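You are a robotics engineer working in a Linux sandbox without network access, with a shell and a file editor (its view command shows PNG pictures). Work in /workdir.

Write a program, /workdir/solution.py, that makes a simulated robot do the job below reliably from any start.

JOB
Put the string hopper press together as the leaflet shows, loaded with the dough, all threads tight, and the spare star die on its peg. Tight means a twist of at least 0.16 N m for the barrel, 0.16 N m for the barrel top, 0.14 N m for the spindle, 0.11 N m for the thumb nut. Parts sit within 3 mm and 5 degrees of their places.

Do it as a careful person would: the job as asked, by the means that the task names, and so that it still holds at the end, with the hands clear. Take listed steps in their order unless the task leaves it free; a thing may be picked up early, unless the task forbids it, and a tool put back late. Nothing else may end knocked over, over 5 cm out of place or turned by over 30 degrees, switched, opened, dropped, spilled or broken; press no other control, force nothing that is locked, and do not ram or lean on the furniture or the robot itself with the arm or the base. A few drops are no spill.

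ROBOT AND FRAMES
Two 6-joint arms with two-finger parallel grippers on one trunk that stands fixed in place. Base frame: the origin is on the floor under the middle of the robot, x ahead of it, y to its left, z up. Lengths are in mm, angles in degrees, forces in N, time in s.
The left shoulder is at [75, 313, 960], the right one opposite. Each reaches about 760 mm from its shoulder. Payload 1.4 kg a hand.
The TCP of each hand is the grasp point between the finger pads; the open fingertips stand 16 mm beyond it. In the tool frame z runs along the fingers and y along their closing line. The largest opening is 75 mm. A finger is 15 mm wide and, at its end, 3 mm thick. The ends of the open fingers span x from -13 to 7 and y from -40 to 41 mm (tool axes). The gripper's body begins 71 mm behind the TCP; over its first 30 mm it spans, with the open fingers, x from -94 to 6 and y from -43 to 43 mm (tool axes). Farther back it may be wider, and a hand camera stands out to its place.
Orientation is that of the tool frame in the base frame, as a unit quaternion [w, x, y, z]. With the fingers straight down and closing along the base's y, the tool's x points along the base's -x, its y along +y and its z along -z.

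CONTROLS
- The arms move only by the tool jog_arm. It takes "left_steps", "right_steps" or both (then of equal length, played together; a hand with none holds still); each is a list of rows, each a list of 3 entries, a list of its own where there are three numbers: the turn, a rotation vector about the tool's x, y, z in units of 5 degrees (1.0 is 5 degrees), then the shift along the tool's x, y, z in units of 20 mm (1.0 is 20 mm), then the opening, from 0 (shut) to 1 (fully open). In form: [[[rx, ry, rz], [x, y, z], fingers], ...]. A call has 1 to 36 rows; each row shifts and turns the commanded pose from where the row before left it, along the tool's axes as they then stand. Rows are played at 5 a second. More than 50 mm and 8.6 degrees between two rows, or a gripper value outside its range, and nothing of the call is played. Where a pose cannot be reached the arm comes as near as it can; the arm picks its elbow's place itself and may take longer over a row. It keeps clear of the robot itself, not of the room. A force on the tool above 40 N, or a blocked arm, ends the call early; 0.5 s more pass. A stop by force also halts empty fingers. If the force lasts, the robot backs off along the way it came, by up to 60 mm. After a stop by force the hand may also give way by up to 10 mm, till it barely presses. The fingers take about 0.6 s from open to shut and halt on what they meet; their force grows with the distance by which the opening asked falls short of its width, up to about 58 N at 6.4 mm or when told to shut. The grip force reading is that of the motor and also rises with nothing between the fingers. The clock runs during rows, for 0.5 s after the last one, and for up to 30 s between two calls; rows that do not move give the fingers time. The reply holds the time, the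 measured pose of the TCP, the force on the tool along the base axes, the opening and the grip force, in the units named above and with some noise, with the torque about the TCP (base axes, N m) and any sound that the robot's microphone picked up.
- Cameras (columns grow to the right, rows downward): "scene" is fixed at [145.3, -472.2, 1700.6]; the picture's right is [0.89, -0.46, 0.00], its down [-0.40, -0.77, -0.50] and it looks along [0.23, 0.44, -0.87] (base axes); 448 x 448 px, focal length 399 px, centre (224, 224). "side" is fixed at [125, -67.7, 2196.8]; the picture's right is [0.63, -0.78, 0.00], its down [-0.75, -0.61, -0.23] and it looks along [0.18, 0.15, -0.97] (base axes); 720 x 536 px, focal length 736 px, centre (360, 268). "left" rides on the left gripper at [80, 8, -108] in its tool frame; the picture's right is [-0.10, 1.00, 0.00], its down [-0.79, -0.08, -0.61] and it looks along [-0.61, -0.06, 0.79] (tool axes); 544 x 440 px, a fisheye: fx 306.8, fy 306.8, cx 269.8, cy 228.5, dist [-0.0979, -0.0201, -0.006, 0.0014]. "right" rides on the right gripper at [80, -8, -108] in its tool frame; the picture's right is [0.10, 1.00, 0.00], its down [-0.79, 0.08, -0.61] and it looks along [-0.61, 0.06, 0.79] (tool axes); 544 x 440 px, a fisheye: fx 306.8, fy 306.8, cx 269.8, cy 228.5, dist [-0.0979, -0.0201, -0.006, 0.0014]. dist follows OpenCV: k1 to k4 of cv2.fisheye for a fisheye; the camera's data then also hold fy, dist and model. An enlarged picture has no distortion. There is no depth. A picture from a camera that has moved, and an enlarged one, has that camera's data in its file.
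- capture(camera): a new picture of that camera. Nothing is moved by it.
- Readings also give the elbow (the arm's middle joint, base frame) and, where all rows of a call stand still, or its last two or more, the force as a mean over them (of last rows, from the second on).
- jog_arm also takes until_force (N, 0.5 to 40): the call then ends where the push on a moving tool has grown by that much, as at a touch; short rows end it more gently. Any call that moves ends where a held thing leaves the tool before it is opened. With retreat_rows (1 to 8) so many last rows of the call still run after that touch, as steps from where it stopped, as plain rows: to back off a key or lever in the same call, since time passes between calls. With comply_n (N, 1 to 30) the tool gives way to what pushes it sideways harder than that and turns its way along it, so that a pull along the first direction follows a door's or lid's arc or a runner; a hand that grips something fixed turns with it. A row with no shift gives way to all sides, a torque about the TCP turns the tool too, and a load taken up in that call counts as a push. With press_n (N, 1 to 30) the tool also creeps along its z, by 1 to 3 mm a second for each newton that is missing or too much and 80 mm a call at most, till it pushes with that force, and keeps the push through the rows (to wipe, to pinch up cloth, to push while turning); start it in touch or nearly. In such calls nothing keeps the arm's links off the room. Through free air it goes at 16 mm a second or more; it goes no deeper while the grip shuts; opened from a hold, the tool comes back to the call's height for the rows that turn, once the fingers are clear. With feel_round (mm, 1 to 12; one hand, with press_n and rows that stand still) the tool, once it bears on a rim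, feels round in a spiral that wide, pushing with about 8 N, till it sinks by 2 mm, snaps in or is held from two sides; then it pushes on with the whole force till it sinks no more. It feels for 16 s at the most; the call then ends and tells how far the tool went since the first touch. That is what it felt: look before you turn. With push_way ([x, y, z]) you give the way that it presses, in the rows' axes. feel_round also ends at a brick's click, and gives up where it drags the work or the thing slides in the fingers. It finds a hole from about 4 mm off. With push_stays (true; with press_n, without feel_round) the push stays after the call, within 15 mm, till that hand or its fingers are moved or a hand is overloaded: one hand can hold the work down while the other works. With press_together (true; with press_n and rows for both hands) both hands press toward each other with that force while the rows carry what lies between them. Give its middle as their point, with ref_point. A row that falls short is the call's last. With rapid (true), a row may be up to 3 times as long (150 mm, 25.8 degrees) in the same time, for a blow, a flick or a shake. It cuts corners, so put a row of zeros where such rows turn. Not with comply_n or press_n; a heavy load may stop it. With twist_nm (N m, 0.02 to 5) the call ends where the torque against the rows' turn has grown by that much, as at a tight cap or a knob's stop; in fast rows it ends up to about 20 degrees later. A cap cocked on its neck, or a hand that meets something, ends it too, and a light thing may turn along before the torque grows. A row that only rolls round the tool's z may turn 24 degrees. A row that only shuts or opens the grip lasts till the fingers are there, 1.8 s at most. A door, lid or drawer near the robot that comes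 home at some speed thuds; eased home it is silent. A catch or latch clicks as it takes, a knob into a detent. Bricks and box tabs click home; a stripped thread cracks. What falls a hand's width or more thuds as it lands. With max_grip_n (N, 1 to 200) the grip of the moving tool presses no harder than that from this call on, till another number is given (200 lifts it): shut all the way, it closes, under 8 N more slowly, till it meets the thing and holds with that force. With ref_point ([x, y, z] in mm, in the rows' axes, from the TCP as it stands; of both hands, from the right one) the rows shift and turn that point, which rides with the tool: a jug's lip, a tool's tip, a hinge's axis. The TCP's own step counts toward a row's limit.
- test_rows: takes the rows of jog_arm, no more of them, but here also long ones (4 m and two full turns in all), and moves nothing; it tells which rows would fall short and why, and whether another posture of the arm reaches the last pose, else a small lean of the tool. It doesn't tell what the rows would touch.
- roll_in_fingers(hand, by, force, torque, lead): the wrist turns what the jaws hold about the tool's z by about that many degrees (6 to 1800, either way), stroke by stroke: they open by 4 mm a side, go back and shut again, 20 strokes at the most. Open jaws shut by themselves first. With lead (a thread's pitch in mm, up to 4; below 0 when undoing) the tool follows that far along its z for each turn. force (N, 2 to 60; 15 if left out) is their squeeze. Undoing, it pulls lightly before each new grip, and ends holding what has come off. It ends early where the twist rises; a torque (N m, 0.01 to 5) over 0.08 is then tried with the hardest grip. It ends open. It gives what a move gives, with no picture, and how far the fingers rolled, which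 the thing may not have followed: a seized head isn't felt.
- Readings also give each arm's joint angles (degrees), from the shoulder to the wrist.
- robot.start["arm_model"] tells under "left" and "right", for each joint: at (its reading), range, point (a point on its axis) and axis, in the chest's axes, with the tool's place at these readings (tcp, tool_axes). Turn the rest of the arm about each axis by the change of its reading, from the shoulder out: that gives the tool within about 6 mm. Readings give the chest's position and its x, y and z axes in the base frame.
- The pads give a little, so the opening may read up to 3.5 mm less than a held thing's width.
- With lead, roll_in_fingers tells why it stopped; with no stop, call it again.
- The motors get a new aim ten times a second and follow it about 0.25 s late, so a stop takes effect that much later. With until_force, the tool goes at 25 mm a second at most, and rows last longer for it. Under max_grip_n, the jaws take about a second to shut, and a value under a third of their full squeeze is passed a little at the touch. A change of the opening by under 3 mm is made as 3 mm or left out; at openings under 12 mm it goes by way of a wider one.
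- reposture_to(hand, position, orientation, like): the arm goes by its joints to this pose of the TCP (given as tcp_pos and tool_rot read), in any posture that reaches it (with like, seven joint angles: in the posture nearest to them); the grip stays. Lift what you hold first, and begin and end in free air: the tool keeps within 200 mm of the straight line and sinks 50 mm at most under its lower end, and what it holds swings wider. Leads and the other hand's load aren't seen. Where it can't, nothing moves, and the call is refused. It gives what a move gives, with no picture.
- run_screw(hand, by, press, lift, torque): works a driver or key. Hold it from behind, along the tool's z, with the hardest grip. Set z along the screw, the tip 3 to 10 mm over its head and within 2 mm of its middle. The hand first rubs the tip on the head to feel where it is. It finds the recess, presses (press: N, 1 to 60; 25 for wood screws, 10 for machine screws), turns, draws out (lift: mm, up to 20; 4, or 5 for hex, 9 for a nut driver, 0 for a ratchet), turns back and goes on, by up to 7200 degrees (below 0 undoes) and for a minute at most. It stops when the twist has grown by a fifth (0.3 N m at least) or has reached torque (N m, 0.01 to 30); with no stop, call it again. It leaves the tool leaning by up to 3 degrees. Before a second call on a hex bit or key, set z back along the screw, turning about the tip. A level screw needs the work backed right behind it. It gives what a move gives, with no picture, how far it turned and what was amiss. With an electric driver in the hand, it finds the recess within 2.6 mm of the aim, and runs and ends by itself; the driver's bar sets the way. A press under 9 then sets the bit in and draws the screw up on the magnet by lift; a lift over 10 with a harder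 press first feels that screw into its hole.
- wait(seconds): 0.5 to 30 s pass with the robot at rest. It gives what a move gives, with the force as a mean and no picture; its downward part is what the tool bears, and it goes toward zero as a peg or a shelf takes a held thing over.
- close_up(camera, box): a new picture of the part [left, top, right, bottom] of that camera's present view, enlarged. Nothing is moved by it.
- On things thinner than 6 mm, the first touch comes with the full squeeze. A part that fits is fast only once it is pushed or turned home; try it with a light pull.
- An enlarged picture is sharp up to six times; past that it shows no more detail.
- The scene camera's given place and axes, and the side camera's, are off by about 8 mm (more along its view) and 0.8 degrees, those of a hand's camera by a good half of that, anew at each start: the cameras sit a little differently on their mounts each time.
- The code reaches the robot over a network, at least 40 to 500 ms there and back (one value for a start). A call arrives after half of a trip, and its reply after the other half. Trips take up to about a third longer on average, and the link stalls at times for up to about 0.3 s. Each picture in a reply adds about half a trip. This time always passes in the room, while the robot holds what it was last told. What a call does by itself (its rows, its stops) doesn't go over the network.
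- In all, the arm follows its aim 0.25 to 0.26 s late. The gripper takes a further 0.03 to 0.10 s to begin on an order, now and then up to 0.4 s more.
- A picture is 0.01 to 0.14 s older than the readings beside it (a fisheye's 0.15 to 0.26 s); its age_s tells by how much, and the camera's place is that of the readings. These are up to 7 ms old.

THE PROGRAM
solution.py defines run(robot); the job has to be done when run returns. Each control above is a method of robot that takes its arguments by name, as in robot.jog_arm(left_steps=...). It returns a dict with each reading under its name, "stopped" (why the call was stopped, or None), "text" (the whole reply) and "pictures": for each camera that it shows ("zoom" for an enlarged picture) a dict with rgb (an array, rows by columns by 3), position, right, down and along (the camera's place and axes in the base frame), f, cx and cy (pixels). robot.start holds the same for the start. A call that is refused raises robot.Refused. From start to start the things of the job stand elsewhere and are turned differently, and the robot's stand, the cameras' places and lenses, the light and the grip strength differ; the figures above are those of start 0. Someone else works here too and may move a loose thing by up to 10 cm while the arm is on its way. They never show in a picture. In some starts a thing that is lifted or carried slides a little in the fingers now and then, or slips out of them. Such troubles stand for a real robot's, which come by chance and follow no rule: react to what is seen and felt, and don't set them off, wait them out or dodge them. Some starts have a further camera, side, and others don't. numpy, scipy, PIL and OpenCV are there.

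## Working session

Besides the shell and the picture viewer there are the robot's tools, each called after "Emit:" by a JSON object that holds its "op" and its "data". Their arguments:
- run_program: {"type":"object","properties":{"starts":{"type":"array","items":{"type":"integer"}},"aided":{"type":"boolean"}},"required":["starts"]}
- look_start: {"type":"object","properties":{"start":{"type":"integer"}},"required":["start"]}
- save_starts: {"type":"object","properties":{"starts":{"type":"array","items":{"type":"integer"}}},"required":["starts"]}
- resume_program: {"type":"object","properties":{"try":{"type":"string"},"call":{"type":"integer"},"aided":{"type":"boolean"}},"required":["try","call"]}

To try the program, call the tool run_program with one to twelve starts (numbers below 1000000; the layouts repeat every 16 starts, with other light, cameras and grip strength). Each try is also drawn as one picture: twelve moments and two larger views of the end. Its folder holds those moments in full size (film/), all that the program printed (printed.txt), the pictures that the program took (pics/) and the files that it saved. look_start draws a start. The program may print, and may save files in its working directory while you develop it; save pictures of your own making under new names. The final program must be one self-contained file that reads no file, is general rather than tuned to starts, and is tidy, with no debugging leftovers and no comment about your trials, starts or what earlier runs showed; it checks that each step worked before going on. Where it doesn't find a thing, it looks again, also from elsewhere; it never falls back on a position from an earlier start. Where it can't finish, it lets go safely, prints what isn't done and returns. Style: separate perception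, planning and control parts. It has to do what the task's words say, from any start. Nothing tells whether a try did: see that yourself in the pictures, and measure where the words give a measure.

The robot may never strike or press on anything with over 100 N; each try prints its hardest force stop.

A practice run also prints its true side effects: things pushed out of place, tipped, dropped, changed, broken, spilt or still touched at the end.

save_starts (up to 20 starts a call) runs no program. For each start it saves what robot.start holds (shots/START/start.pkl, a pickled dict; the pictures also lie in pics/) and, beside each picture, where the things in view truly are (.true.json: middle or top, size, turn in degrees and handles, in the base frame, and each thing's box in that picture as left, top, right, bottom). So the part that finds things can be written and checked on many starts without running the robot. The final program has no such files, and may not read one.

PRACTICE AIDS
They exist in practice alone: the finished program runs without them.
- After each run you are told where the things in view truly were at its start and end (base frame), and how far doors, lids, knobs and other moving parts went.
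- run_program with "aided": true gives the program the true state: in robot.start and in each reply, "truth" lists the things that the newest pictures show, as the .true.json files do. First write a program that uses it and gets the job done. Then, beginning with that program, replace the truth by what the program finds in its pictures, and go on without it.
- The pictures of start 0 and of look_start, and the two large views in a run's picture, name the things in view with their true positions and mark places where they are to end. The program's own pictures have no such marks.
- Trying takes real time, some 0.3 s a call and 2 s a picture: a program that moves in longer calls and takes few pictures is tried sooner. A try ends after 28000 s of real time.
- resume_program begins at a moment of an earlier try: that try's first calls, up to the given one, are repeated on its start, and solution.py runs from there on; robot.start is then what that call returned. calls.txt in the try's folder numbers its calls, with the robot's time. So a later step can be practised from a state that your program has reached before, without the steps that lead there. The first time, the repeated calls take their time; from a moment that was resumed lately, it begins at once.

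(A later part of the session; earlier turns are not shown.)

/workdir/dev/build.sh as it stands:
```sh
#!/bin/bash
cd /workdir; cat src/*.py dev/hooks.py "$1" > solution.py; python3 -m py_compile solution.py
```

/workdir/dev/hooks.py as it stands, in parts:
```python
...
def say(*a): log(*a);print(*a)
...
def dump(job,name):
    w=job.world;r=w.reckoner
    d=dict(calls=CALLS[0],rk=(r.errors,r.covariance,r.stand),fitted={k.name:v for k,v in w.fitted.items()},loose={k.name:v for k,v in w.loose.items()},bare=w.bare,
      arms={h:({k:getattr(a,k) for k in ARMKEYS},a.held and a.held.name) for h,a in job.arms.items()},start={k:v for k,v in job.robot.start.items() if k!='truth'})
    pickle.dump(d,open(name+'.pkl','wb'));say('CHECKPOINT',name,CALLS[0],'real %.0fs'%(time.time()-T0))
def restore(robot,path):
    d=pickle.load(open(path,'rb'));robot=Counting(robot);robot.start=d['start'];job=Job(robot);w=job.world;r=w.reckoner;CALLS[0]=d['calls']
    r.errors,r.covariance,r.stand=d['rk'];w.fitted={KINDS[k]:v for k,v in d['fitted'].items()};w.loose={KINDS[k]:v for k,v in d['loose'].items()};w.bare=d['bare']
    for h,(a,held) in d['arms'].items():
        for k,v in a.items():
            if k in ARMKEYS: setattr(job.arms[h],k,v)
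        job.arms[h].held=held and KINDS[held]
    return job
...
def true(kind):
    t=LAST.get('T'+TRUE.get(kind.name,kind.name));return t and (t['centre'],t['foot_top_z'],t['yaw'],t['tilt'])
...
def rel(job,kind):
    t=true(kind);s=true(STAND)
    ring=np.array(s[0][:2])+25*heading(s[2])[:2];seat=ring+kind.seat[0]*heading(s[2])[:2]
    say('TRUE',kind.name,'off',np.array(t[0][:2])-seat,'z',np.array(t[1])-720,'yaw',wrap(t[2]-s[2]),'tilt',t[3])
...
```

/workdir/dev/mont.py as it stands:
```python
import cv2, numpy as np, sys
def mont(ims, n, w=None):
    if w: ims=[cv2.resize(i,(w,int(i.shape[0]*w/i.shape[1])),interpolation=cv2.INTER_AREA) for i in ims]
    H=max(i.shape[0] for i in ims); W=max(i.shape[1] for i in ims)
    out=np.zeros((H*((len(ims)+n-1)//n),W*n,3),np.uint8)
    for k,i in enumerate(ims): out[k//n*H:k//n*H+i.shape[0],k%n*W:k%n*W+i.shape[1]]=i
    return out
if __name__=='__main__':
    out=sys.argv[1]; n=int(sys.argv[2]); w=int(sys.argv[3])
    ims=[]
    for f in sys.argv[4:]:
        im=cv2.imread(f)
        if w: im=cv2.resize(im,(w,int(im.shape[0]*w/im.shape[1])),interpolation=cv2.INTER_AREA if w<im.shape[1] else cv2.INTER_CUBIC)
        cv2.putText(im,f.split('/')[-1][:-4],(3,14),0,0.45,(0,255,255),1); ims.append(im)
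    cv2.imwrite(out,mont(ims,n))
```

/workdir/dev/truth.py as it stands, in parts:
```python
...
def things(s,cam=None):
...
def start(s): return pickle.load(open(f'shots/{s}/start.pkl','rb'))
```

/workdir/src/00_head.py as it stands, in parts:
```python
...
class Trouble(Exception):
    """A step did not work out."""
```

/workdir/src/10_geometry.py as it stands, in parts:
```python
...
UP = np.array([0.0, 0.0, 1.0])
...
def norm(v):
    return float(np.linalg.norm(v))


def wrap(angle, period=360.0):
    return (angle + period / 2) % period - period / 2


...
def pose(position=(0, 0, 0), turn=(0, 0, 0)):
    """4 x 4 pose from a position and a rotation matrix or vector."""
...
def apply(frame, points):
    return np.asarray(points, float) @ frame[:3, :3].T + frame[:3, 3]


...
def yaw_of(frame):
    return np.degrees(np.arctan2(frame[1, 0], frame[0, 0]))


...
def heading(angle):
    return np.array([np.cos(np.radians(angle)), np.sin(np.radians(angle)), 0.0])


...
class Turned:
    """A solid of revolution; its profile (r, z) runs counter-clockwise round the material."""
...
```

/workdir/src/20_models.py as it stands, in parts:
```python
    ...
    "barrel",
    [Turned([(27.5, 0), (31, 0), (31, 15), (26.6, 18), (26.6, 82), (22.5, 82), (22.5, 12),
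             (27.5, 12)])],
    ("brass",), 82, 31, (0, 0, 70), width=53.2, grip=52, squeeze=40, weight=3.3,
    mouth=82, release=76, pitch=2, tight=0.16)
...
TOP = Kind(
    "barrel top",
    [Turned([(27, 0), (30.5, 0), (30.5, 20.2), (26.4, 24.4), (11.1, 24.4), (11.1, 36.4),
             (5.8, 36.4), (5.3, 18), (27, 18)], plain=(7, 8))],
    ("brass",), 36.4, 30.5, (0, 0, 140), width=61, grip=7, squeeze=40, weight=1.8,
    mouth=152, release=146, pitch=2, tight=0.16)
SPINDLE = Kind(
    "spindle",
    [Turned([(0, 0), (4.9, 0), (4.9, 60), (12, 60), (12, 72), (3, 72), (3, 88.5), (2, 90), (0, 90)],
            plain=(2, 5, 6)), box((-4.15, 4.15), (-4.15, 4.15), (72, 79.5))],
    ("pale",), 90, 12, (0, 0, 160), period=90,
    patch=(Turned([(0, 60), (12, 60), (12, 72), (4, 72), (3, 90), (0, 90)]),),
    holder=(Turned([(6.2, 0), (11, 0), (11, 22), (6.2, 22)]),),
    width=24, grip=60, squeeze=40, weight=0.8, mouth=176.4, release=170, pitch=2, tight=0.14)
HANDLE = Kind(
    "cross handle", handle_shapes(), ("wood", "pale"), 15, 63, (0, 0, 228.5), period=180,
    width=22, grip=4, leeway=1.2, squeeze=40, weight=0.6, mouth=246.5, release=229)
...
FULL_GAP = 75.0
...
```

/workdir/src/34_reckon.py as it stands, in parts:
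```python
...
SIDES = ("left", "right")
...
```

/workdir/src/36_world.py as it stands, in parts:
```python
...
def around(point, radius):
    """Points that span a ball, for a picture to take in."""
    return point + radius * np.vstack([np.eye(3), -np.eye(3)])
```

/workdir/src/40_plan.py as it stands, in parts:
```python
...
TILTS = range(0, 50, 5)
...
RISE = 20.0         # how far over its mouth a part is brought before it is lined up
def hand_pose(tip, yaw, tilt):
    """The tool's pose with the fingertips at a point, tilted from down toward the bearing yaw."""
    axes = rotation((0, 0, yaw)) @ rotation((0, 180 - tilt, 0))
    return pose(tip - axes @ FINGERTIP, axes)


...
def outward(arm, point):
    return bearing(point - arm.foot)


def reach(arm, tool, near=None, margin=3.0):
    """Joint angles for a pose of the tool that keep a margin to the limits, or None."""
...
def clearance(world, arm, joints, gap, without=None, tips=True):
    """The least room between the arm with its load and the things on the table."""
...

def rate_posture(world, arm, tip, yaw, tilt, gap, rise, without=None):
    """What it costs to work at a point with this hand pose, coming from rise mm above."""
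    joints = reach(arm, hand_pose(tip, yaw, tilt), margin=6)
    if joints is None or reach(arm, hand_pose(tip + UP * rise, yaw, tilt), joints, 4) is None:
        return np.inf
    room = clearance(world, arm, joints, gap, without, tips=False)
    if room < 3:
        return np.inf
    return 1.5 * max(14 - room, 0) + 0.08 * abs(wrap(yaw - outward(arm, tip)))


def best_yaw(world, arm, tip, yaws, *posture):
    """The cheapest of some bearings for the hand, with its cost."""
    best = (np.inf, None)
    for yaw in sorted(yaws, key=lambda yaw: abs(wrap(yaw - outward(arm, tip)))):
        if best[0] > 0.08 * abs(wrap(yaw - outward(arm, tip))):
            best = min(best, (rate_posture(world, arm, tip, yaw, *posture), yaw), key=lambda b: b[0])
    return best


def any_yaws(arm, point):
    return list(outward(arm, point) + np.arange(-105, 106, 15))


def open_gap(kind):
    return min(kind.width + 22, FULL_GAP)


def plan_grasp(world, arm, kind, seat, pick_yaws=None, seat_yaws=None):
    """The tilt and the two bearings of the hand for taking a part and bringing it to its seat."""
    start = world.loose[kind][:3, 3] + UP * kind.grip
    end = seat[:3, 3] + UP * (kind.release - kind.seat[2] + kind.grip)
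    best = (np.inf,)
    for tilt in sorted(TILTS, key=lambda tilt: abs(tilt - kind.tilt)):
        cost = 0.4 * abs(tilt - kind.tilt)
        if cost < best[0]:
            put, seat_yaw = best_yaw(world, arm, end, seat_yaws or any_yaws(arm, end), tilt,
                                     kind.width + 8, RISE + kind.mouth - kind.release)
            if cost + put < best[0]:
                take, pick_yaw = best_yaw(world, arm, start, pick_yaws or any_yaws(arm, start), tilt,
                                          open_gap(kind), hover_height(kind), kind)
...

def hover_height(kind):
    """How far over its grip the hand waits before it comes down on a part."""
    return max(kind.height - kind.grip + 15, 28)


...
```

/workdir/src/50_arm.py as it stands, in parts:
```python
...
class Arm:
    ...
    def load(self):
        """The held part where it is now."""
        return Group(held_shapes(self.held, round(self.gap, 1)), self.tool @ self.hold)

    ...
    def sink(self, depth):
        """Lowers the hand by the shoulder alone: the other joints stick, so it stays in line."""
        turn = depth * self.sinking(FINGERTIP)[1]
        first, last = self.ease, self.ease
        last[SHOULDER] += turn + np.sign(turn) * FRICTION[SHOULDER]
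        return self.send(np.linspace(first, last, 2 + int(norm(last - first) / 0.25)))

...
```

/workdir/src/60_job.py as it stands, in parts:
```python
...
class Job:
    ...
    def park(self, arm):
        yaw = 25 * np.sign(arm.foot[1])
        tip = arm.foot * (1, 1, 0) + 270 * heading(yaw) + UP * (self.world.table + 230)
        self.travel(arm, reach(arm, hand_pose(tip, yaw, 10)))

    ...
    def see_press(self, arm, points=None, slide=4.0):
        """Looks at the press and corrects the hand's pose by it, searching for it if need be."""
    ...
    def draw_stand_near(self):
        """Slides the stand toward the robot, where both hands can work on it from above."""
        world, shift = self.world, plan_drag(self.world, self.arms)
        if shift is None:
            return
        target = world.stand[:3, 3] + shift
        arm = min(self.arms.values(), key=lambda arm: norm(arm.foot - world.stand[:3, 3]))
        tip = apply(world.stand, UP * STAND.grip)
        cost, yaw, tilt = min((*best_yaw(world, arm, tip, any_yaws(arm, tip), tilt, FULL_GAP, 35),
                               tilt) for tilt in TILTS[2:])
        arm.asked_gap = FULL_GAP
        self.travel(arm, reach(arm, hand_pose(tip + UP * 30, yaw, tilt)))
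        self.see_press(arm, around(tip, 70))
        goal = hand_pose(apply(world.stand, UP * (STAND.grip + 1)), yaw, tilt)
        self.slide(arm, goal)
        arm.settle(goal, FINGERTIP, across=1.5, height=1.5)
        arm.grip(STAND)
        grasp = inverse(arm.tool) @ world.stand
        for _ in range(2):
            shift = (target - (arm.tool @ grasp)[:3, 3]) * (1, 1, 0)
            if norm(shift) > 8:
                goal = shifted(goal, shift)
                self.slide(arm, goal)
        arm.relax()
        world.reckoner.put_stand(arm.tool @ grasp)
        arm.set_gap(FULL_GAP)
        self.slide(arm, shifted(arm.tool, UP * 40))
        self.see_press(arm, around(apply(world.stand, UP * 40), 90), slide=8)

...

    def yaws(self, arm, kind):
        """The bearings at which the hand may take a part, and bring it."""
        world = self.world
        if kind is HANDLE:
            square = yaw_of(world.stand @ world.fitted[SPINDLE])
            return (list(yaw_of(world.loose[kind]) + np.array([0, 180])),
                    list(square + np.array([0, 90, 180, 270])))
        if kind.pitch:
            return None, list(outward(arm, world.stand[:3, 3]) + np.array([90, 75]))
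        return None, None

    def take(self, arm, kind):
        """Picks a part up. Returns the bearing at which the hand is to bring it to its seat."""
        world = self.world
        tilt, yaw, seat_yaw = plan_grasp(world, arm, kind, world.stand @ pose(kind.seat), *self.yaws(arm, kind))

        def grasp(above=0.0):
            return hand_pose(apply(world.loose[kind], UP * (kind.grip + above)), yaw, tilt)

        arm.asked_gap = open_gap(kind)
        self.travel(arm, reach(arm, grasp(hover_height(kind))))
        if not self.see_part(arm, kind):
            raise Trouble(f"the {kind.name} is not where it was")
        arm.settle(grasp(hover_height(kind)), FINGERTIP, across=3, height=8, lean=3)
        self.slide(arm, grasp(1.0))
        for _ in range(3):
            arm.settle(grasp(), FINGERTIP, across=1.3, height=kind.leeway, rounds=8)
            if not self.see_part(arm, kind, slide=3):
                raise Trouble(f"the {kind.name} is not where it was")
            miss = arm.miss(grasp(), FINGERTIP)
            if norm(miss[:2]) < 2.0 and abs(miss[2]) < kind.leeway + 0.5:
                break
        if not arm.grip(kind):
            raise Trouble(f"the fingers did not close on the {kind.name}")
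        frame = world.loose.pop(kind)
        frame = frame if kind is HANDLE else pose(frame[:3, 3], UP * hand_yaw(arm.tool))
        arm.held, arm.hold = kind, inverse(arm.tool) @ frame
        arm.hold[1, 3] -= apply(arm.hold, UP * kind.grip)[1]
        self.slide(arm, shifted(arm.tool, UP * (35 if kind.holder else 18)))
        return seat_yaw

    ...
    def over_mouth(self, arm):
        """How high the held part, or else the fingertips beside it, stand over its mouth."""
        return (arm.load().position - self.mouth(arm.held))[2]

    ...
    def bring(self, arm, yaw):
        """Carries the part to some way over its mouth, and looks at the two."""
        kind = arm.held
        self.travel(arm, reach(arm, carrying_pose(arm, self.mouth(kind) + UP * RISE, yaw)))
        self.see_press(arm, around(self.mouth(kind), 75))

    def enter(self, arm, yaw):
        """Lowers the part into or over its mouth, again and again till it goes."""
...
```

View /workdir/dev/leaf.png

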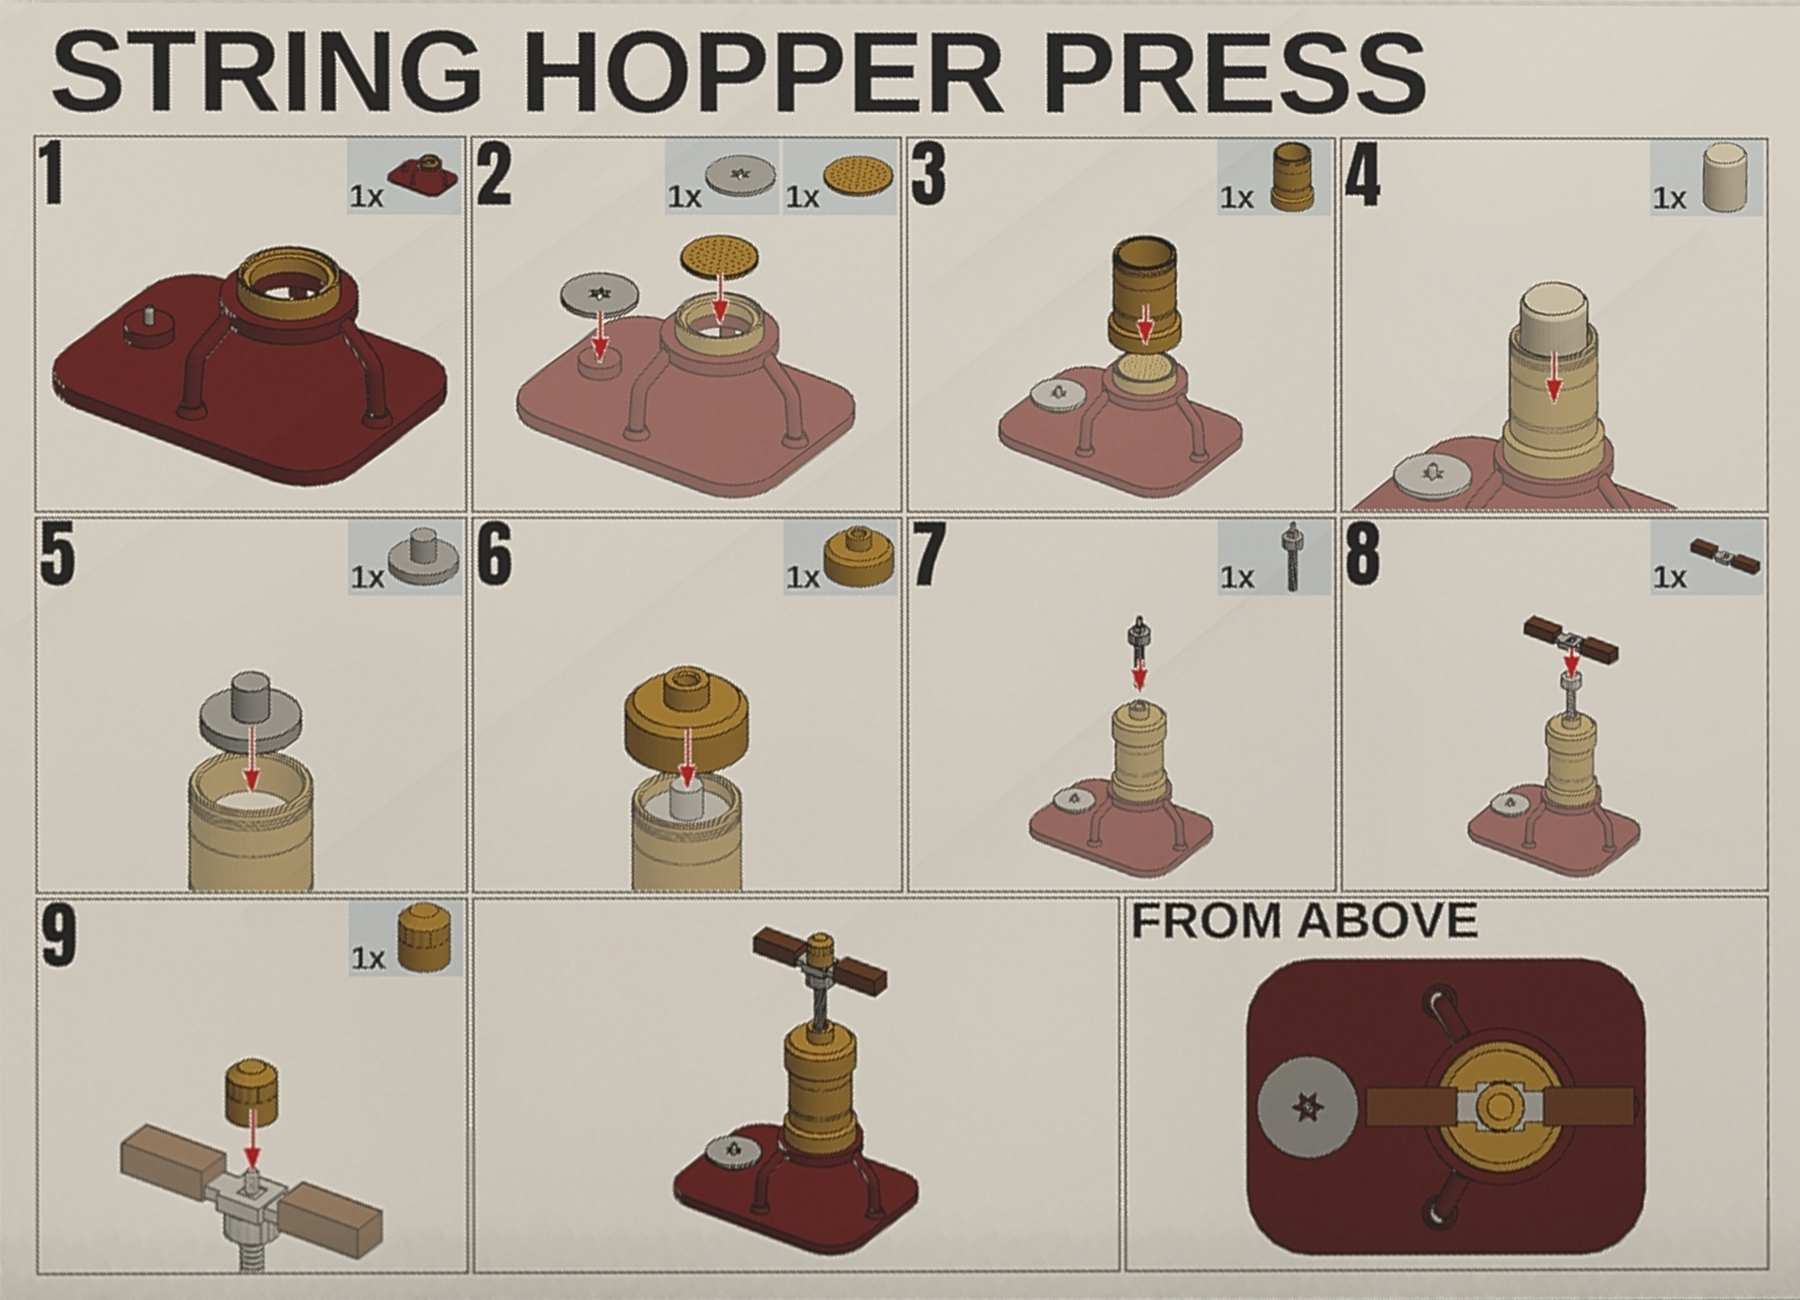

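```bash
cd /workdir && cat dev/looks.py dev/core.py dev/s3.py dev/truth.py && tail -30 runs/029_start0/dev.log | cut -c1-220; cat runs/029_start0/printed.txt
```

```text
from core import *
from scipy.spatial import cKDTree
KINDS={k.name:k for k in (STAND,*PARTS)}
def looks(run,first=False):
    run=glob.glob('/workdir/runs/%s*'%run)[0];f=open(run+'/looks.pkl','rb');R={}
    while True:
        try: r=pickle.load(f)
        except EOFError: break
        if not(first and r['n'] in R): R[r['n']]=r
    J=[(p,json.load(open(p))) for p in sorted(glob.glob(run+'/pics/*.json')) if 'true' not in p]
    for r in R.values():
        for p,j in J:
            if np.allclose(j['position'],r['position'],atol=.01) and abs(j['f']-r['f'])<.01 and abs(j['cx']-.5-r['centre'][0])<.01: r['file']=p
    return R
def view_of(r):
    j=json.load(open(r['file']));j['rgb']=cv2.imread(r['file'][:-4]+'png')[...,::-1].copy()
    v=View(j,r['pose'].copy());v.screens=[Group(hand_shapes(r['gap']),r['tool'])];return v
def press_of(r,skip=()):
    return Group([*STAND.shapes,*[Group(KINDS[k].shapes,x) for k,x in r['fitted'].items() if k not in skip]],r['stand'])
def shapefit(make,params,free,items,reaches=(6,4,3,2,2,2),sig=1.5):
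    """items: [view, pose, spread(6), obstacles]; make(params,i)->shapes"""
    p0=dict(params);n=len(free);priors=[it[1].copy() for it in items]
    for reach in reaches:
        N=n+6*len(items);H=np.zeros((N,N));g=np.zeros(N);sup=[]
        for i,k in enumerate(free):H[i,i]+=sig**-2;g[i]+=(p0[k]-params[k])/sig**2
        for vi,(v,P,spread,obst) in enumerate(items):
            body=Group(make(params,vi),P);o=Outline(v,body,[*v.screens,*obst]);sup.append(o.support(1.2))
            pts,px,nr=o.place();way,w=o.offsets(reach)
            grad=np.stack([((v.project(pts+0.05*a)-px)*nr).sum(1) for a in np.eye(3)],1)/0.05
            J=np.zeros((len(pts),N));s=slice(n+6*vi,n+6*vi+6);J[:,s]=np.c_[grad,np.radians(np.cross(pts-body.position,grad))]
            step=max(5/v.scale(body.position),0.5)
            for i,k in enumerate(free):
                Q=dict(params);Q[k]+=1e-4;B=Group(make(Q,vi),P).edges(v.eye,step)[0];d,j=cKDTree(B).query(pts)
                J[:,i]=((B[j]-pts)/1e-4*(d<1e-2)[:,None]*grad).sum(1)
            wt=w/(1+(3*way/reach)**2)**2/1.2**2
            H+=J.T@(J*wt[:,None]);g+=J.T@(way*wt)
            W=np.diag(1/np.square(np.array(spread,float)));H[s,s]+=W;g[s]+=W@difference(priors[vi],P)
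        d=np.linalg.solve(H,g);C=np.linalg.inv(H)
        for i,k in enumerate(free):params[k]+=d[i]
        for vi,it in enumerate(items):it[1]=nudged(it[1],d[n+6*vi:n+6*vi+6])
    print(' '.join(f'{k}={params[k]:.2f}({C[i,i]**.5:.2f})' for i,k in enumerate(free)),'\n  support',np.array(sup))
    ims=[overlay(v,[Group(make(params,i),P),*obst]) for i,(v,P,_,obst) in enumerate(items)]
    cv2.imwrite('/tmp/m.jpg',np.hstack([cv2.resize(im,(544,544)) if im.shape[0]!=544 else im for im in ims[:3]]))
import glob,os,sys,pickle,json,time
_d=os.path.dirname(os.path.abspath(__file__))
for _f in sorted(glob.glob(_d+'/../src/*.py')): exec(compile(open(_f).read(),_f,'exec'))
np.set_printoptions(precision=2,suppress=True,linewidth=170)
from mont import mont
def overlay(view,bodies,scale=1,flip=True):
    im=cv2.resize(view.rgb[...,::-1],None,fx=scale,fy=scale,interpolation=cv2.INTER_CUBIC)
    for b in bodies:
        o=Outline(view,b,[x for x in [*view.screens,*bodies] if x is not b])
        if len(o)<1: continue
        _,px,n=o.place();way,w=o.offsets(3)
        for p,a,b in zip(px,way,w):
            cv2.circle(im,tuple(np.round(((p+0.5)*scale-0.5)*16).astype(int)),int(16*0.9),(255,255,0) if b>0 and abs(a)<1.5 else (255,0,255),-1,cv2.LINE_AA,4)
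    return im[::-1,::-1].copy() if flip else im
def tool_of(r,h):
    q=r[h+'_tool_rot'];return pose(r[h+'_tcp_pos'],Rotation.from_quat([*q[1:],q[0]]).as_matrix())
TRUE={'stand':'press stand','dough':'dough roll'}
from looks import *
R=looks('029_start0')
# barrel on the stand
def mk(P,i):
    prof=[(27.5,0),(P['R'],0),(P['R'],P['h1']),(P['r'],P['h2']),(P['r'],P['h3']),(P['r2'],P['H']),(P['ri2'],P['H']),(22.5,P['H']-1),(22.5,12),(27.5,12)]
    return [*STAND.shapes,Turned(prof,pose((0,0,70)),plain=(7,))]
items=[]
for n in (215,218,224,242,250,256,252):
    r=R[n];v=view_of(r);ob=[Group(held_shapes(KINDS[r['held']],r['gap']),r['tool']@r['hold'])] if r['held'] else []
    ob+=[Group([Group(KINDS[k].shapes,x) for k,x in r['fitted'].items() if k!='barrel'],r['stand'])]
    items.append([v,r['stand'].copy(),(2,2,2,.3,.3,.5),ob])
P=dict(R=31,h1=15,r=26.6,h2=18,h3=80.7,r2=25.3,H=82,ri2=22.5);shapefit(mk,P,list(P),items)
def mk(P,i):
    ring=np.array([heading(a) for a in np.arange(0,360,7.5)])*(P['sx']/20.7,P['sy']/20.7,0)
    return [Block(np.vstack([ring*r+UP*z for r,z in ((20.7-P['c0'],0),(20.7,P['z0']),(20.7,P['H']-3),(18.7,P['H']))]),crease=30)]
items=[]
for n in (215,218,220):
    r=R[n];items.append([view_of(r),r['tool']@r['hold'],(2,2,3,1,1,1),[press_of(r)]]);print(r['gap'],r['truth']['dough roll'],(r['tool']@r['hold'])[:3,3])
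P=dict(sx=21.5,sy=18.2,H=55,c0=2,z0=2);shapefit(mk,P,list(P),items)
print([it[1][:3,3] for it in items])
from core import *
def things(s,cam=None):
    T={}
    for f in glob.glob(f'shots/{s}/pics/000_{cam or "*"}.true.json'):
        d=json.load(open(f))
        for t in (d if isinstance(d,list) else d['things']):
            n=t['name']
            if n=='parts tray': n+=str(int(t['centre'][1]>50))
            T[n]=t
    return T
def start(s): return pickle.load(open(f'shots/{s}/start.pkl','rb'))
[305] l set_gap<grip t571 tip [362.2  48.7 862.9] lag [-0.   -0.64 -0.19  1.19 -0.07  0.24] gap 60.1 34.8 f [ 3.5 -2.8 -0.2] m [0.03, -0.15, -0.02]
[306] l swing<turn t581 tip [368.2  57.1 861. ] lag [ 0.02 -0.26  0.22  1.24 -0.03 -0.27] gap 59.9 34.9 f [ 2.3 -2.5  0.8] m [0.17, 0.15, 0.09]
[307] l swing<turn t583 tip [368.3  56.  861.1] lag [ 0.08 -0.28 -0.61  0.75  0.06 -0.02] gap 59.9 34.2 f [0.4 0.  0.2] m [0.27, 0.24, 0.02]
[308] l set_gap<grip_anew t584 tip [368.1  55.7 861.1] lag [ 0.03 -0.28 -0.6   0.75  0.06 -0.08] gap 75.1 0.1 f [-0.   0.4 -1. ] m [-0.02, -0.04, 0.01]
[309] l swing<turn t591 tip [359.   52.4 861.5] lag [ 0.06 -0.44 -0.51  0.5  -0.16  0.41] gap 75.1 0.1 f [ 4.2 -3.1 -0.5] m [-0.03, 0.03, 0.03]
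[310] l set_gap<grip t594 tip [362.6  50.2 861.4] lag [ 0.06 -0.49 -0.44  1.35 -0.25  0.27] gap 59.9 34.2 f [ 0.5 -0.4 -0.4] m [-0.09, -0.19, -0.03]
[311] l swing<turn t605 tip [367.7  56.9 859.8] lag [ 0.1  -0.42  0.48  0.91  0.09 -0.42] gap 59.8 33.8 f [ 2.5 -2.2  0.5] m [-0.15, -0.13, 0.06]
[312] l swing<turn t606 tip [367.7  56.  859.6] lag [ 0.06 -0.25 -0.66  0.79  0.12 -0.22] gap 59.8 33.8 f [ 0.7 -1.  -0.3] m [-0.09, -0.16, 0.05]
[313] l set_gap<grip_anew t607 tip [367.5  56.  859.6] lag [ 0.04 -0.22 -0.71  0.81  0.12 -0.24] gap 74.9 0.0 f [ 1.8 -1.6 -0.6] m [-0.06, -0.08, 0.05]
[314] l swing<turn t614 tip [359.3  51.  859.6] lag [ 0.04 -0.85 -0.12  0.33 -0.02  0.43] gap 74.9 0.1 f [ 4.4 -3.4 -0.3] m [0.03, -0.07, -0.06]
[315] l set_gap<grip t617 tip [362.6  49.9 859.8] lag [ 0.03 -0.51 -0.52  1.43 -0.29  0.03] gap 59.8 35.0 f [ 4.1 -3.2 -0.4] m [0.04, -0.13, 0.0]
[316] TEXT jog_arm stopped in row 29 (left hand): the torque grew by the amount asked; the commanded pose is now the measured one ['stopped in row 29 (left hand): the torque grew by the amount asked; the commanded pose i
[316] l swing<turn t628 tip [366.4  55.9 857.8] lag [ -0.05  -0.7    0.85   2.43   0.56 -11.84] gap 59.8 34.3 f [-0.6  0.6  0. ] m [0.32, 0.31, -0.18]
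[317] l swing<turn t630 tip [366.3  56.3 858. ] lag [ 0.11 -0.34 -0.63  0.59  0.52  0.03] gap 59.8 34.0 f [-3.3  3.5 -0.2] m [0.1, 0.13, -0.13]
[318] l set_gap<grip_anew t631 tip [366.6  56.  859.7] lag [ 0.1  -0.33 -0.25  0.2   0.52  0.03] gap 74.7 0.1 f [-3.1  3.3 -2.1] m [-0.1, -0.01, -0.08]
[319] l swing<turn t635 tip [359.   56.6 865.1] lag [-0.17  0.31 -0.13 -0.49  0.46 -0.41] gap 74.7 0.1 f [-2.2  1.9  0.2] m [-0.03, 0.05, -0.08]
[320] l set_gap<grip t637 tip [359.3  56.8 865.3] lag [-0.24  0.34 -0.14 -0.48  0.21 -0.36] gap 59.9 34.4 f [-3.5  2.3 -0.2] m [-0.1, -0.03, -0.07]
[321] l swing<turn t638 tip [359.3  56.6 865. ] lag [ 0.11  0.85  0.26 -0.64 -0.15 -2.31] gap 59.9 34.3 f [ 0.2 -1.6  3.1] m [0.17, -0.05, 0.22]
[322] l swing<turn t639 tip [359.3  56.6 865. ] lag [ 0.11  0.73  0.46 -0.81 -0.22 -2.46] gap 59.9 34.7 f [-1.1 -0.2  2.1] m [0.19, -0.09, 0.28]
[323] l swing<turn t641 tip [359.5  56.7 865. ] lag [ 0.14  0.81  0.33 -0.64 -0.26 -2.72] gap 59.9 34.8 f [-0.8 -0.8  3. ] m [0.24, -0.16, 0.27]
[324] l swing<turn t642 tip [359.5  56.7 865. ] lag [ 0.07  0.75  0.43 -0.7  -0.38 -3.05] gap 59.9 34.9 f [-1.4 -0.3  2.8] m [0.15, -0.21, 0.31]
[325] l swing<turn t643 tip [359.6  56.9 864.9] lag [ 0.14  0.73  0.44 -0.69 -0.36 -3.06] gap 59.9 34.8 f [-1.3 -0.1  2.4] m [0.13, -0.18, 0.33]
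[326] l swing<turn t644 tip [359.8  56.9 865. ] lag [ 0.11  0.57  0.7  -0.91 -0.44 -3.33] gap 59.9 34.6 f [ 0.3 -1.4  3.1] m [0.19, -0.23, 0.38]
[327] l swing<turn t646 tip [360.3  57.7 865. ] lag [ 0.05  0.83  0.33 -0.71  0.01 -1.28] gap 59.9 34.8 f [ 0.3 -0.5  2.7] m [0.08, -0.04, 0.09]
[327] [0.22 0.28 0.27 0.31 0.33 0.38]
[328] l set_gap<let_go t647 tip [361.   57.6 864.7] lag [ 0.09  0.8   0.33 -0.55 -0.01 -1.2 ] gap 70.9 0.0 f [ 1.1 -1.4  2.3] m [0.05, 0.06, 0.07]
[329] l follow<slide t649 tip [359.6  58.5 890.6] lag [-0.02 -1.03 -0.64  0.26 -0.07 -0.46] gap 70.9 0.1 f [-0.4  0.4 -3.4] m [-0.03, -0.04, -0.05]
[330] fit fix_hand sup 0.86 d [ 0.69  1.05  0.71  0.55  0.09 -0.06] sd [0.09 0.09 0.1  0.03 0.03 0.09]
[330] TRUE barrel top off [-0.02 -0.13] z [142. 178.] yaw 151.0 tilt 0
[330] CHECKPOINT top 330 real 304s
the dough is not where it was
[]
dough entered [-3.13  1.08 -6.79]
TRUE dough off [-2.03  0.31] z [143. 198.] yaw 30.0 tilt 1
CHECKPOINT dough_in 220 real 33s
TRUE dough off [-0.02 -2.13] z [ 82. 136.] yaw 34.0 tilt 0
CHECKPOINT dough 224 real 50s
piston entered [-0.37 -0.69 -8.09]
TRUE piston off [ 0.98 -0.13] z [141. 166.] yaw 116.0 tilt 2
CHECKPOINT piston_in 252 real 86s
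TRUE piston off [ 0.98 -1.13] z [136. 160.] yaw 115.0 tilt 0
CHECKPOINT piston 256 real 91s
barrel top entered [ 0.97  0.85 -4.63]
TRUE barrel top off [-0.02 -1.13] z [148. 187.] yaw 147.0 tilt 2
CHECKPOINT top_in 295 real 148s
[0.22 0.28 0.27 0.31 0.33 0.38]
TRUE barrel top off [-0.02 -0.13] z [142. 178.] yaw 151.0 tilt 0
CHECKPOINT top 330 real 304s
```

```bash
cd /workdir && python3 -c "
import json
d=json.load(open('shots/0/pics/000_scene.true.json')) if __import__('os').path.exists('shots/0/pics/000_scene.true.json') else None
print(json.dumps(d)[:5000])
"; ls shots/0 shots/0/pics
```

```text
{"time_s": 0.0, "things": [{"name": "press stand", "centre": [520.0, 114.0, 761.0], "size": [184.0, 136.0, 82.0], "yaw": 172.0, "tilt": 0, "foot_top_z": [720.0, 802.0], "box": [214, 161, 283, 210]}, {"name": "brass die", "centre": [444.0, 320.0, 735.0], "size": [47.0, 47.0, 3.0], "yaw": -93.0, "tilt": 0, "foot_top_z": [734.0, 737.0], "box": [187, 138, 202, 150]}, {"name": "star die", "centre": [449.0, 424.0, 735.0], "size": [47.0, 47.0, 3.0], "yaw": -93.0, "tilt": 0, "foot_top_z": [734.0, 737.0], "box": [175, 116, 190, 127]}, {"name": "dough roll", "centre": [569.0, 418.0, 751.0], "size": [41.0, 41.0, 54.0], "yaw": -93.0, "tilt": 0, "foot_top_z": [724.0, 778.0], "box": [210, 96, 223, 117]}, {"name": "piston", "centre": [403.0, -112.0, 736.0], "size": [43.0, 43.0, 24.0], "yaw": -83.0, "tilt": 0, "foot_top_z": [724.0, 748.0], "box": [241, 256, 258, 272]}, {"name": "cross handle", "centre": [483.0, -152.0, 731.0], "size": [124.0, 22.0, 15.0], "yaw": -83.0, "tilt": 0, "foot_top_z": [724.0, 739.0], "box": [268, 244, 302, 284]}, {"name": "barrel", "centre": [556.0, -93.0, 765.0], "size": [62.0, 62.0, 82.0], "yaw": -83.0, "tilt": 0, "foot_top_z": [724.0, 806.0], "box": [285, 211, 311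, 245]}, {"name": "barrel top", "centre": [590.0, 335.0, 742.0], "size": [61.0, 61.0, 36.0], "yaw": -64.0, "tilt": 0, "foot_top_z": [724.0, 760.0], "box": [225, 116, 244, 135]}, {"name": "spindle", "centre": [569.0, -197.0, 769.0], "size": [24.0, 24.0, 90.0], "yaw": -83.0, "tilt": 0, "foot_top_z": [724.0, 814.0], "box": [321, 248, 332, 263]}, {"name": "thumb nut", "centre": [416.0, -216.0, 736.0], "size": [22.0, 22.0, 24.0], "yaw": -83.0, "tilt": 0, "foot_top_z": [724.0, 748.0], "box": [270, 290, 280, 301]}, {"name": "yellow t-shirt", "centre": [532.0, 700.0, 742.0], "corners": [[638.0, 731.0, 730.0], [477.0, 816.0, 725.0], [421.0, 682.0, 735.0], [535.0, 605.0, 736.0]], "top_z": 785.0, "own_corners": [[481.0, 676.0, 723.0], [536.0, 706.0, 722.0], [565.0, 638.0, 721.0], [488.0, 815.0, 721.0]], "lies_open": 0.22, "neck": [578.0, 735.0, 722.0], "box": [143, 40, 199, 83]}, {"name": "parts tray", "centre": [512.0, 376.0, 727.0], "size": [260.0, 300.0, 14.0], "yaw": -93.0, "tilt": 0, "foot_top_z": [720.0, 734.0], "box": [151, 88, 265, 171]}, {"name": "parts tray", "centre": [484.0, -162.0, 733.0], "size": [260.0, 300.0, 26.0], "yaw": -83.0, "tilt": 0, "foot_top_z": [720.0, 746.0], "box": [213, 206, 363, 326]}]}
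shots/0:
pics
start.pkl

shots/0/pics:
000_left.json
000_left.png
000_left.true.json
000_right.json
000_right.png
000_right.true.json
000_scene.json
000_scene.png
000_scene.true.json
000_side.json
000_side.png
000_side.true.json
```

```bash
cd /workdir && python3 - <<'E'
import re
p='src/20_models.py';s=open(p).read()
s=s.replace('''[Turned([(27.5, 0), (31, 0), (31, 15), (26.6, 18), (26.6, 82), (22.5, 82), (22.5, 12),
             (27.5, 12)])],
    ("brass",), 82, 31,''','''[Turned([(27.5, 0), (30.55, 0), (30.55, 15.1), (26.5, 18.4), (26.5, 80.8), (25.2, 82),
             (22.45, 82), (22.45, 12), (27.5, 12)], plain=(5,))],
    ("brass",), 82, 31,''')
s=s.replace('''(5.8, 36.4), (5.3, 18), (27, 18)], plain=(7, 8))],
    ("brass",), 36.4, 30.5, (0, 0, 140), width=61, grip=7, squeeze=40, weight=1.8,
    mouth=152, release=146,''','''(5.8, 36.4), (5.3, 10), (27, 10)], plain=(7, 8))],
    ("brass",), 36.4, 30.5, (0, 0, 142), width=61, grip=7, squeeze=40, weight=1.8,
    mouth=152, release=148,''')
s=s.replace("mouth=176.4, release=170","mouth=178.4, release=170")
open(p,'w').write(s)
E
cat > dev/x9.py <<'E'
@guarded
def run(robot):
    job=restore(robot,'/workdir/runs/029_start0/top.pkl');w=job.world;w.fitted[TOP]=pose(TOP.seat)
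    k=SPINDLE;a=job.arms['right'];job.park(job.arms['left'])
    yaw=job.take(a,k)
    job.bring(a,yaw);rel(job,k);dump(job,'sp_over');job.enter(a,yaw);say(k.name,'entered',a.load().position-job.mouth(k));rel(job,k)
    dump(job,'sp_in')
    for i in range(3):
        a.sink(3);job.see_press(a,around(job.mouth(k),50),slide=0);say(job.over_mouth(a));rel(job,k)
    dump(job,'sp_in2')
E
dev/build.sh dev/x9.py
```

```text
(no output)
```

Emit:
{"op": "resume_program", "data": {"try": "029_start0", "call": 330, "aided": true}}

```text
start 0: the program ran to its end; ended at 654 s after 1 calls; force stops 0; side effects: none; picture: runs/030_start0/film.png
truly, at the start (base frame, mm): press stand middle [520.0, 114.0, 761.0], turned 172.0 degrees; brass die middle [444.0, 320.0, 735.0], turned -93.0 degrees; star die middle [449.0, 424.0, 735.0], turned -93.0 degrees; dough roll middle [569.0, 418.0, 751.0], turned -93.0 degrees; piston middle [403.0, -112.0, 736.0], turned -83.0 degrees; cross handle middle [483.0, -152.0, 731.0], turned -83.0 degrees; barrel middle [556.0, -93.0, 765.0], turned -83.0 degrees; barrel top middle [590.0, 335.0, 742.0], turned -64.0 degrees; spindle middle [569.0, -197.0, 769.0], turned -83.0 degrees; thumb nut middle [416.0, -216.0, 736.0], turned -83.0 degrees; yellow t-shirt middle [532.0, 700.0, 742.0], its own corners (two of the hem, then the upper outer ends) [[481.0, 676.0, 723.0], [536.0, 706.0, 722.0], [565.0, 638.0, 721.0], [488.0, 815.0, 721.0]], the middle of its top edge [578.0, 735.0, 722.0], 22% lying open; parts tray middle [512.0, 376.0, 727.0], turned -93.0 degrees; parts tray middle [484.0, -162.0, 733.0], turned -83.0 degrees
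truly, at the end (base frame, mm): press stand middle [396.0, 54.0, 761.0], turned -178.0 degrees; star die middle [460.0, 56.0, 741.0], turned -136.0 degrees; dough roll middle [371.0, 51.0, 829.0], turned -144.0 degrees; piston middle [372.0, 52.0, 868.0], turned -63.0 degrees; cross handle middle [483.0, -152.0, 731.0], turned -83.0 degrees; barrel middle [371.0, 53.0, 831.0], turned -22.0 degrees; barrel top middle [371.0, 53.0, 880.0], turned -27.0 degrees; spindle middle [569.0, -197.0, 769.0], turned -83.0 degrees; thumb nut middle [416.0, -216.0, 736.0], turned -83.0 degrees; parts tray middle [512.0, 376.0, 727.0], turned -93.0 degrees; parts tray middle [484.0, -162.0, 733.0], turned -83.0 degrees; yellow t-shirt middle [532.0, 700.0, 742.0], its own corners (two of the hem, then the upper outer ends) [[481.0, 676.0, 723.0], [536.0, 706.0, 722.0], [565.0, 638.0, 721.0], [488.0, 815.0, 721.0]], the middle of its top edge [578.0, 735.0, 722.0], 22% lying open
run:1870 run:1895 take:1673 plan_grasp:1225 <run_path>.Trouble: the spindle cannot be reached
```

```bash
cd /workdir && cat > dev/k4.py <<'E'
from core import *
d=pickle.load(open('/workdir/runs/029_start0/top.pkl','rb'))
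class R: start=d['start']
job=Job(R);a=job.arms['right'];print(a.foot,a.chain.low,a.chain.high)
for z in (950,975,1000):
  for dist in (420,445,470,495,520):
    row=[]
    for tilt in (10,15,20,25,30,35):
        p=a.foot*(1,1,0)+dist*heading(48)+UP*z
        ok=[o for o in range(-120,121,10) if reach(a,hand_pose(p,48+o,tilt),margin=5) is not None]
        row.append('%2d:%4d..%4d'%(tilt,min(ok),max(ok)) if ok else '%2d:     -    '%tilt)
    print(z,dist,' '.join(row))
E
python3 dev/k4.py
```

```text
[  60.1 -299.9  919. ] [-148.  -88.    2.  -88.    2. -118.] [173. 118. 175.  88. 178. 118.]
950 420 10: -80..  80 15: -80..  80 20: -80..  80 25: -80..  80 30: -80..  80 35: -80..  80
950 445 10: -50..  50 15: -70..  70 20: -70..  70 25: -70..  70 30: -70..  70 35: -70..  70
950 470 10:     -     15: -50..  50 20: -60..  60 25: -70..  70 30: -70..  70 35: -70..  70
950 495 10:     -     15:     -     20: -40..  40 25: -60..  60 30: -60..  60 35: -60..  60
950 520 10:     -     15:     -     20:     -     25: -40..  40 30: -50..  50 35: -60..  60
975 420 10: -40..  40 15: -60..  60 20: -70..  70 25: -70..  70 30: -70..  70 35: -70..  70
975 445 10:     -     15: -40..  40 20: -60..  60 25: -60..  60 30: -70..  70 35: -70..  70
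975 470 10:     -     15:     -     20: -50..  50 25: -60..  60 30: -60..  60 35: -60..  60
975 495 10:     -     15:     -     20: -20..  20 25: -40..  40 30: -50..  50 35: -60..  60
975 520 10:     -     15:     -     20:     -     25: -10..  10 30: -40..  40 35: -50..  50
1000 420 10:     -     15: -40..  40 20: -50..  50 25: -60..  60 30: -60..  60 35: -70..  70
1000 445 10:     -     15:     -     20: -40..  40 25: -50..  50 30: -60..  60 35: -60..  60
1000 470 10:     -     15:     -     20: -20..  20 25: -40..  40 30: -50..  50 35: -60..  60
1000 495 10:     -     15:     -     20:     -     25: -30..  30 30: -40..  40 35: -50..  50
1000 520 10:     -     15:     -     20:     -     25:     -     30: -20..  20 35: -40..  40
```

```bash
cd /workdir && cat > dev/k5.py <<'E'
from truth import *
for s in range(16):
    T=things(s);st=T['press stand'];ring=np.array(st['centre'][:2])+25*heading(st['yaw'])[:2]
    S=start(s);feet=[np.array(S['arm_model'][h]['point'][0])[:2]+S['chest position'][:2] for h in SIDES]
    tr=[(t['centre'][:2],t['yaw']) for n,t in T.items() if n.startswith('parts tray')]
    far={n:int(norm(np.array(T[n]['centre'][:2])-feet[1])) for n in ('spindle','cross handle','thumb nut','barrel','piston') if n in T}
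    print(s,ring.round(),st['yaw'],[int(norm(ring-f)) for f in feet],tr,list(far.values()),S['chest position'])
E
python3 dev/k5.py
```

```text
0 [495. 117.] 172.0 [471, 602] [([512.0, 376.0], -93.0), ([484.0, -162.0], -83.0)] [519, 448, 365, 537, 391] [0.1, 0.1, 959.9]
1 [518.  25.] -79.0 [533, 561] [([374.0, 306.0], -87.0), ([380.0, -213.0], -88.0)] [404, 334, 250, 424, 282] [-0.0, 0.1, 960.3]
2 [496.  75.] 75.0 [491, 575] [([459.0, -218.0], -92.0), ([476.0, 311.0], -91.0)] [479, 409, 325, 501, 356] [-0.2, 0.2, 959.9]
3 [554.  36.] -33.0 [559, 597] [([512.0, -220.0], -88.0), ([556.0, 328.0], -86.0)] [535, 459, 380, 547, 397] [-0.0, -0.0, 960.1]
4 [460. 157.] 25.0 [424, 606] [([439.0, -114.0], -90.0), ([431.0, 412.0], -89.0)] [480, 427, 335, 521, 392] [0.0, 0.1, 959.9]
5 [534. -32.] -98.0 [578, 544] [([482.0, 271.0], -96.0), ([461.0, -258.0], -89.0)] [481, 404, 326, 490, 339] [0.1, 0.1, 960.0]
6 [499. 135.] 93.0 [468, 617] [([477.0, 381.0], -89.0), ([469.0, -163.0], -88.0)] [498, 434, 346, 526, 385] [0.0, -0.1, 960.0]
7 [532.  16.] 130.0 [550, 568] [([479.0, -274.0], -89.0), ([511.0, 276.0], -94.0)] [500, 420, 345, 505, 353] [-0.1, -0.0, 960.1]
8 [598.  81.] 6.0 [580, 658] [([486.0, 325.0], -87.0), ([472.0, -208.0], -96.0)] [488, 425, 337, 518, 378] [-0.0, 0.0, 959.8]
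9 [514. 128.] -103.0 [486, 624] [([418.0, -121.0], -81.0), ([427.0, 441.0], -85.0)] [467, 404, 316, 497, 357] [-0.1, -0.1, 959.9]
10 [573. -64.] -111.0 [629, 564] [([477.0, -303.0], -88.0), ([480.0, 215.0], -90.0)] [500, 416, 347, 498, 344] [0.1, -0.0, 960.0]
11 [538. 179.] 19.0 [492, 676] [([480.0, 415.0], -90.0), ([487.0, -109.0], -89.0)] [529, 471, 381, 564, 429] [0.1, 0.0, 959.9]
12 [483.  75.] 124.0 [479, 565] [([424.0, -218.0], -93.0), ([430.0, 315.0], -90.0)] [443, 376, 290, 468, 327] [-0.2, -0.0, 960.1]
13 [505. -37.] 172.0 [558, 517] [([405.0, -279.0], -92.0), ([437.0, 231.0], -92.0)] [423, 346, 268, 434, 284] [-0.1, 0.1, 960.0]
14 [518. 119.] -176.0 [492, 620] [([502.0, 357.0], -88.0), ([474.0, -175.0], -89.0)] [501, 435, 349, 526, 384] [-0.0, -0.0, 960.0]
15 [554.  32.] 8.0 [561, 595] [([421.0, 329.0], -89.0), ([418.0, -222.0], -86.0)] [442, 367, 287, 456, 308] [-0.0, -0.0, 960.1]
```

```bash
cd /workdir && python3 - <<'E'
p='src/40_plan.py';s=open(p).read()
a=s.index('def rate_posture');b=s.index('def hover_height')
s=s[:a]+'''def rate_posture(world, arm, tip, yaw, tilt, gap, rise, without=None):
    """What it costs to work at a point with this hand pose, coming from rise mm above."""
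    joints = reach(arm, hand_pose(tip, yaw, tilt), margin=6)
    if joints is None or reach(arm, hand_pose(tip + UP * rise, yaw, tilt), joints, 4) is None:
        return np.inf
    room = clearance(world, arm, joints, gap, without, tips=False)
    return np.inf if room < 3 else 1.5 * max(14 - room, 0)


def best_yaw(world, arm, tip, yaws, *posture):
    """The cheapest of some bearings (cost, yaw) for the hand, its posture's cost included."""
    best = (np.inf, None)
    for cost, yaw in sorted(yaws):
        if cost < best[0]:
            best = min(best, (cost + rate_posture(world, arm, tip, yaw, *posture), yaw),
                       key=lambda item: item[0])
    return best


def rate_yaws(arm, point, yaws=None):
    """These bearings, or all, each with a cost for turning the hand from straight out."""
    straight = outward(arm, point)
    yaws = straight + np.arange(-105, 106, 15) if yaws is None else yaws
    return [(0.08 * abs(wrap(yaw - straight)), yaw) for yaw in yaws]


def open_gap(kind):
    return min(kind.width + 22, FULL_GAP)


def grasp_yaws(world, arm, kind):
    """The bearings at which the hand may take a part, and those at which it may bring it."""
    start, end = world.loose[kind], world.stand @ pose(kind.seat)
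    if kind is HANDLE:
        square = yaw_of(world.stand @ world.fitted[SPINDLE])
        return (rate_yaws(arm, start[:3, 3], yaw_of(start) + np.array([0, 180])),
                rate_yaws(arm, end[:3, 3], square + np.array([0, 90, 180, 270])))
    if kind.pitch:
        # The hand comes wound back, with as long a first stroke before it as it can have.
        return rate_yaws(arm, start[:3, 3]), [(0.1 * (90 - back), outward(arm, end[:3, 3]) + back)
                                              for back in range(90, 0, -10)]
    return rate_yaws(arm, start[:3, 3]), rate_yaws(arm, end[:3, 3])


def plan_grasp(world, arm, kind):
    """The tilt and the two bearings of the hand for taking a part and bringing it to its seat."""
    start = world.loose[kind][:3, 3] + UP * kind.grip
    end = apply(world.stand, (*kind.seat[:2], kind.release + kind.grip))
    pick_yaws, seat_yaws = grasp_yaws(world, arm, kind)
    best = (np.inf,)
    for tilt in sorted(TILTS, key=lambda tilt: abs(tilt - kind.tilt)):
        cost = 0.4 * abs(tilt - kind.tilt)
        if cost < best[0]:
            put, seat_yaw = best_yaw(world, arm, end, seat_yaws, tilt, kind.width + 8,
                                     RISE + kind.mouth - kind.release)
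            if cost + put < best[0]:
                take, pick_yaw = best_yaw(world, arm, start, pick_yaws, tilt, open_gap(kind),
                                          hover_height(kind), kind)
                best = min(best, (cost + put + take, tilt, pick_yaw, seat_yaw), key=lambda b: b[0])
    if best[0] == np.inf:
        raise Trouble(f"the {kind.name} cannot be reached")
    return best[1:]


'''+s[b:]
open(p,'w').write(s)
p='src/60_job.py';s=open(p).read()
a=s.index('    def yaws(');b=s.index('    def take(')
s=s[:a]+s[b:]
s=s.replace("plan_grasp(world, arm, kind, world.stand @ pose(kind.seat), *self.yaws(arm, kind))","plan_grasp(world, arm, kind)").replace("any_yaws(arm, tip)","rate_yaws(arm, tip)")
open(p,'w').write(s)
E
sed -i 's/yaw=job.take(a,k)$/say(plan_grasp(w,a,k),outward(a,w.stand[:3,3]));yaw=job.take(a,k)/' dev/x9.py; dev/build.sh dev/x9.py
```

```text
(no output)
```

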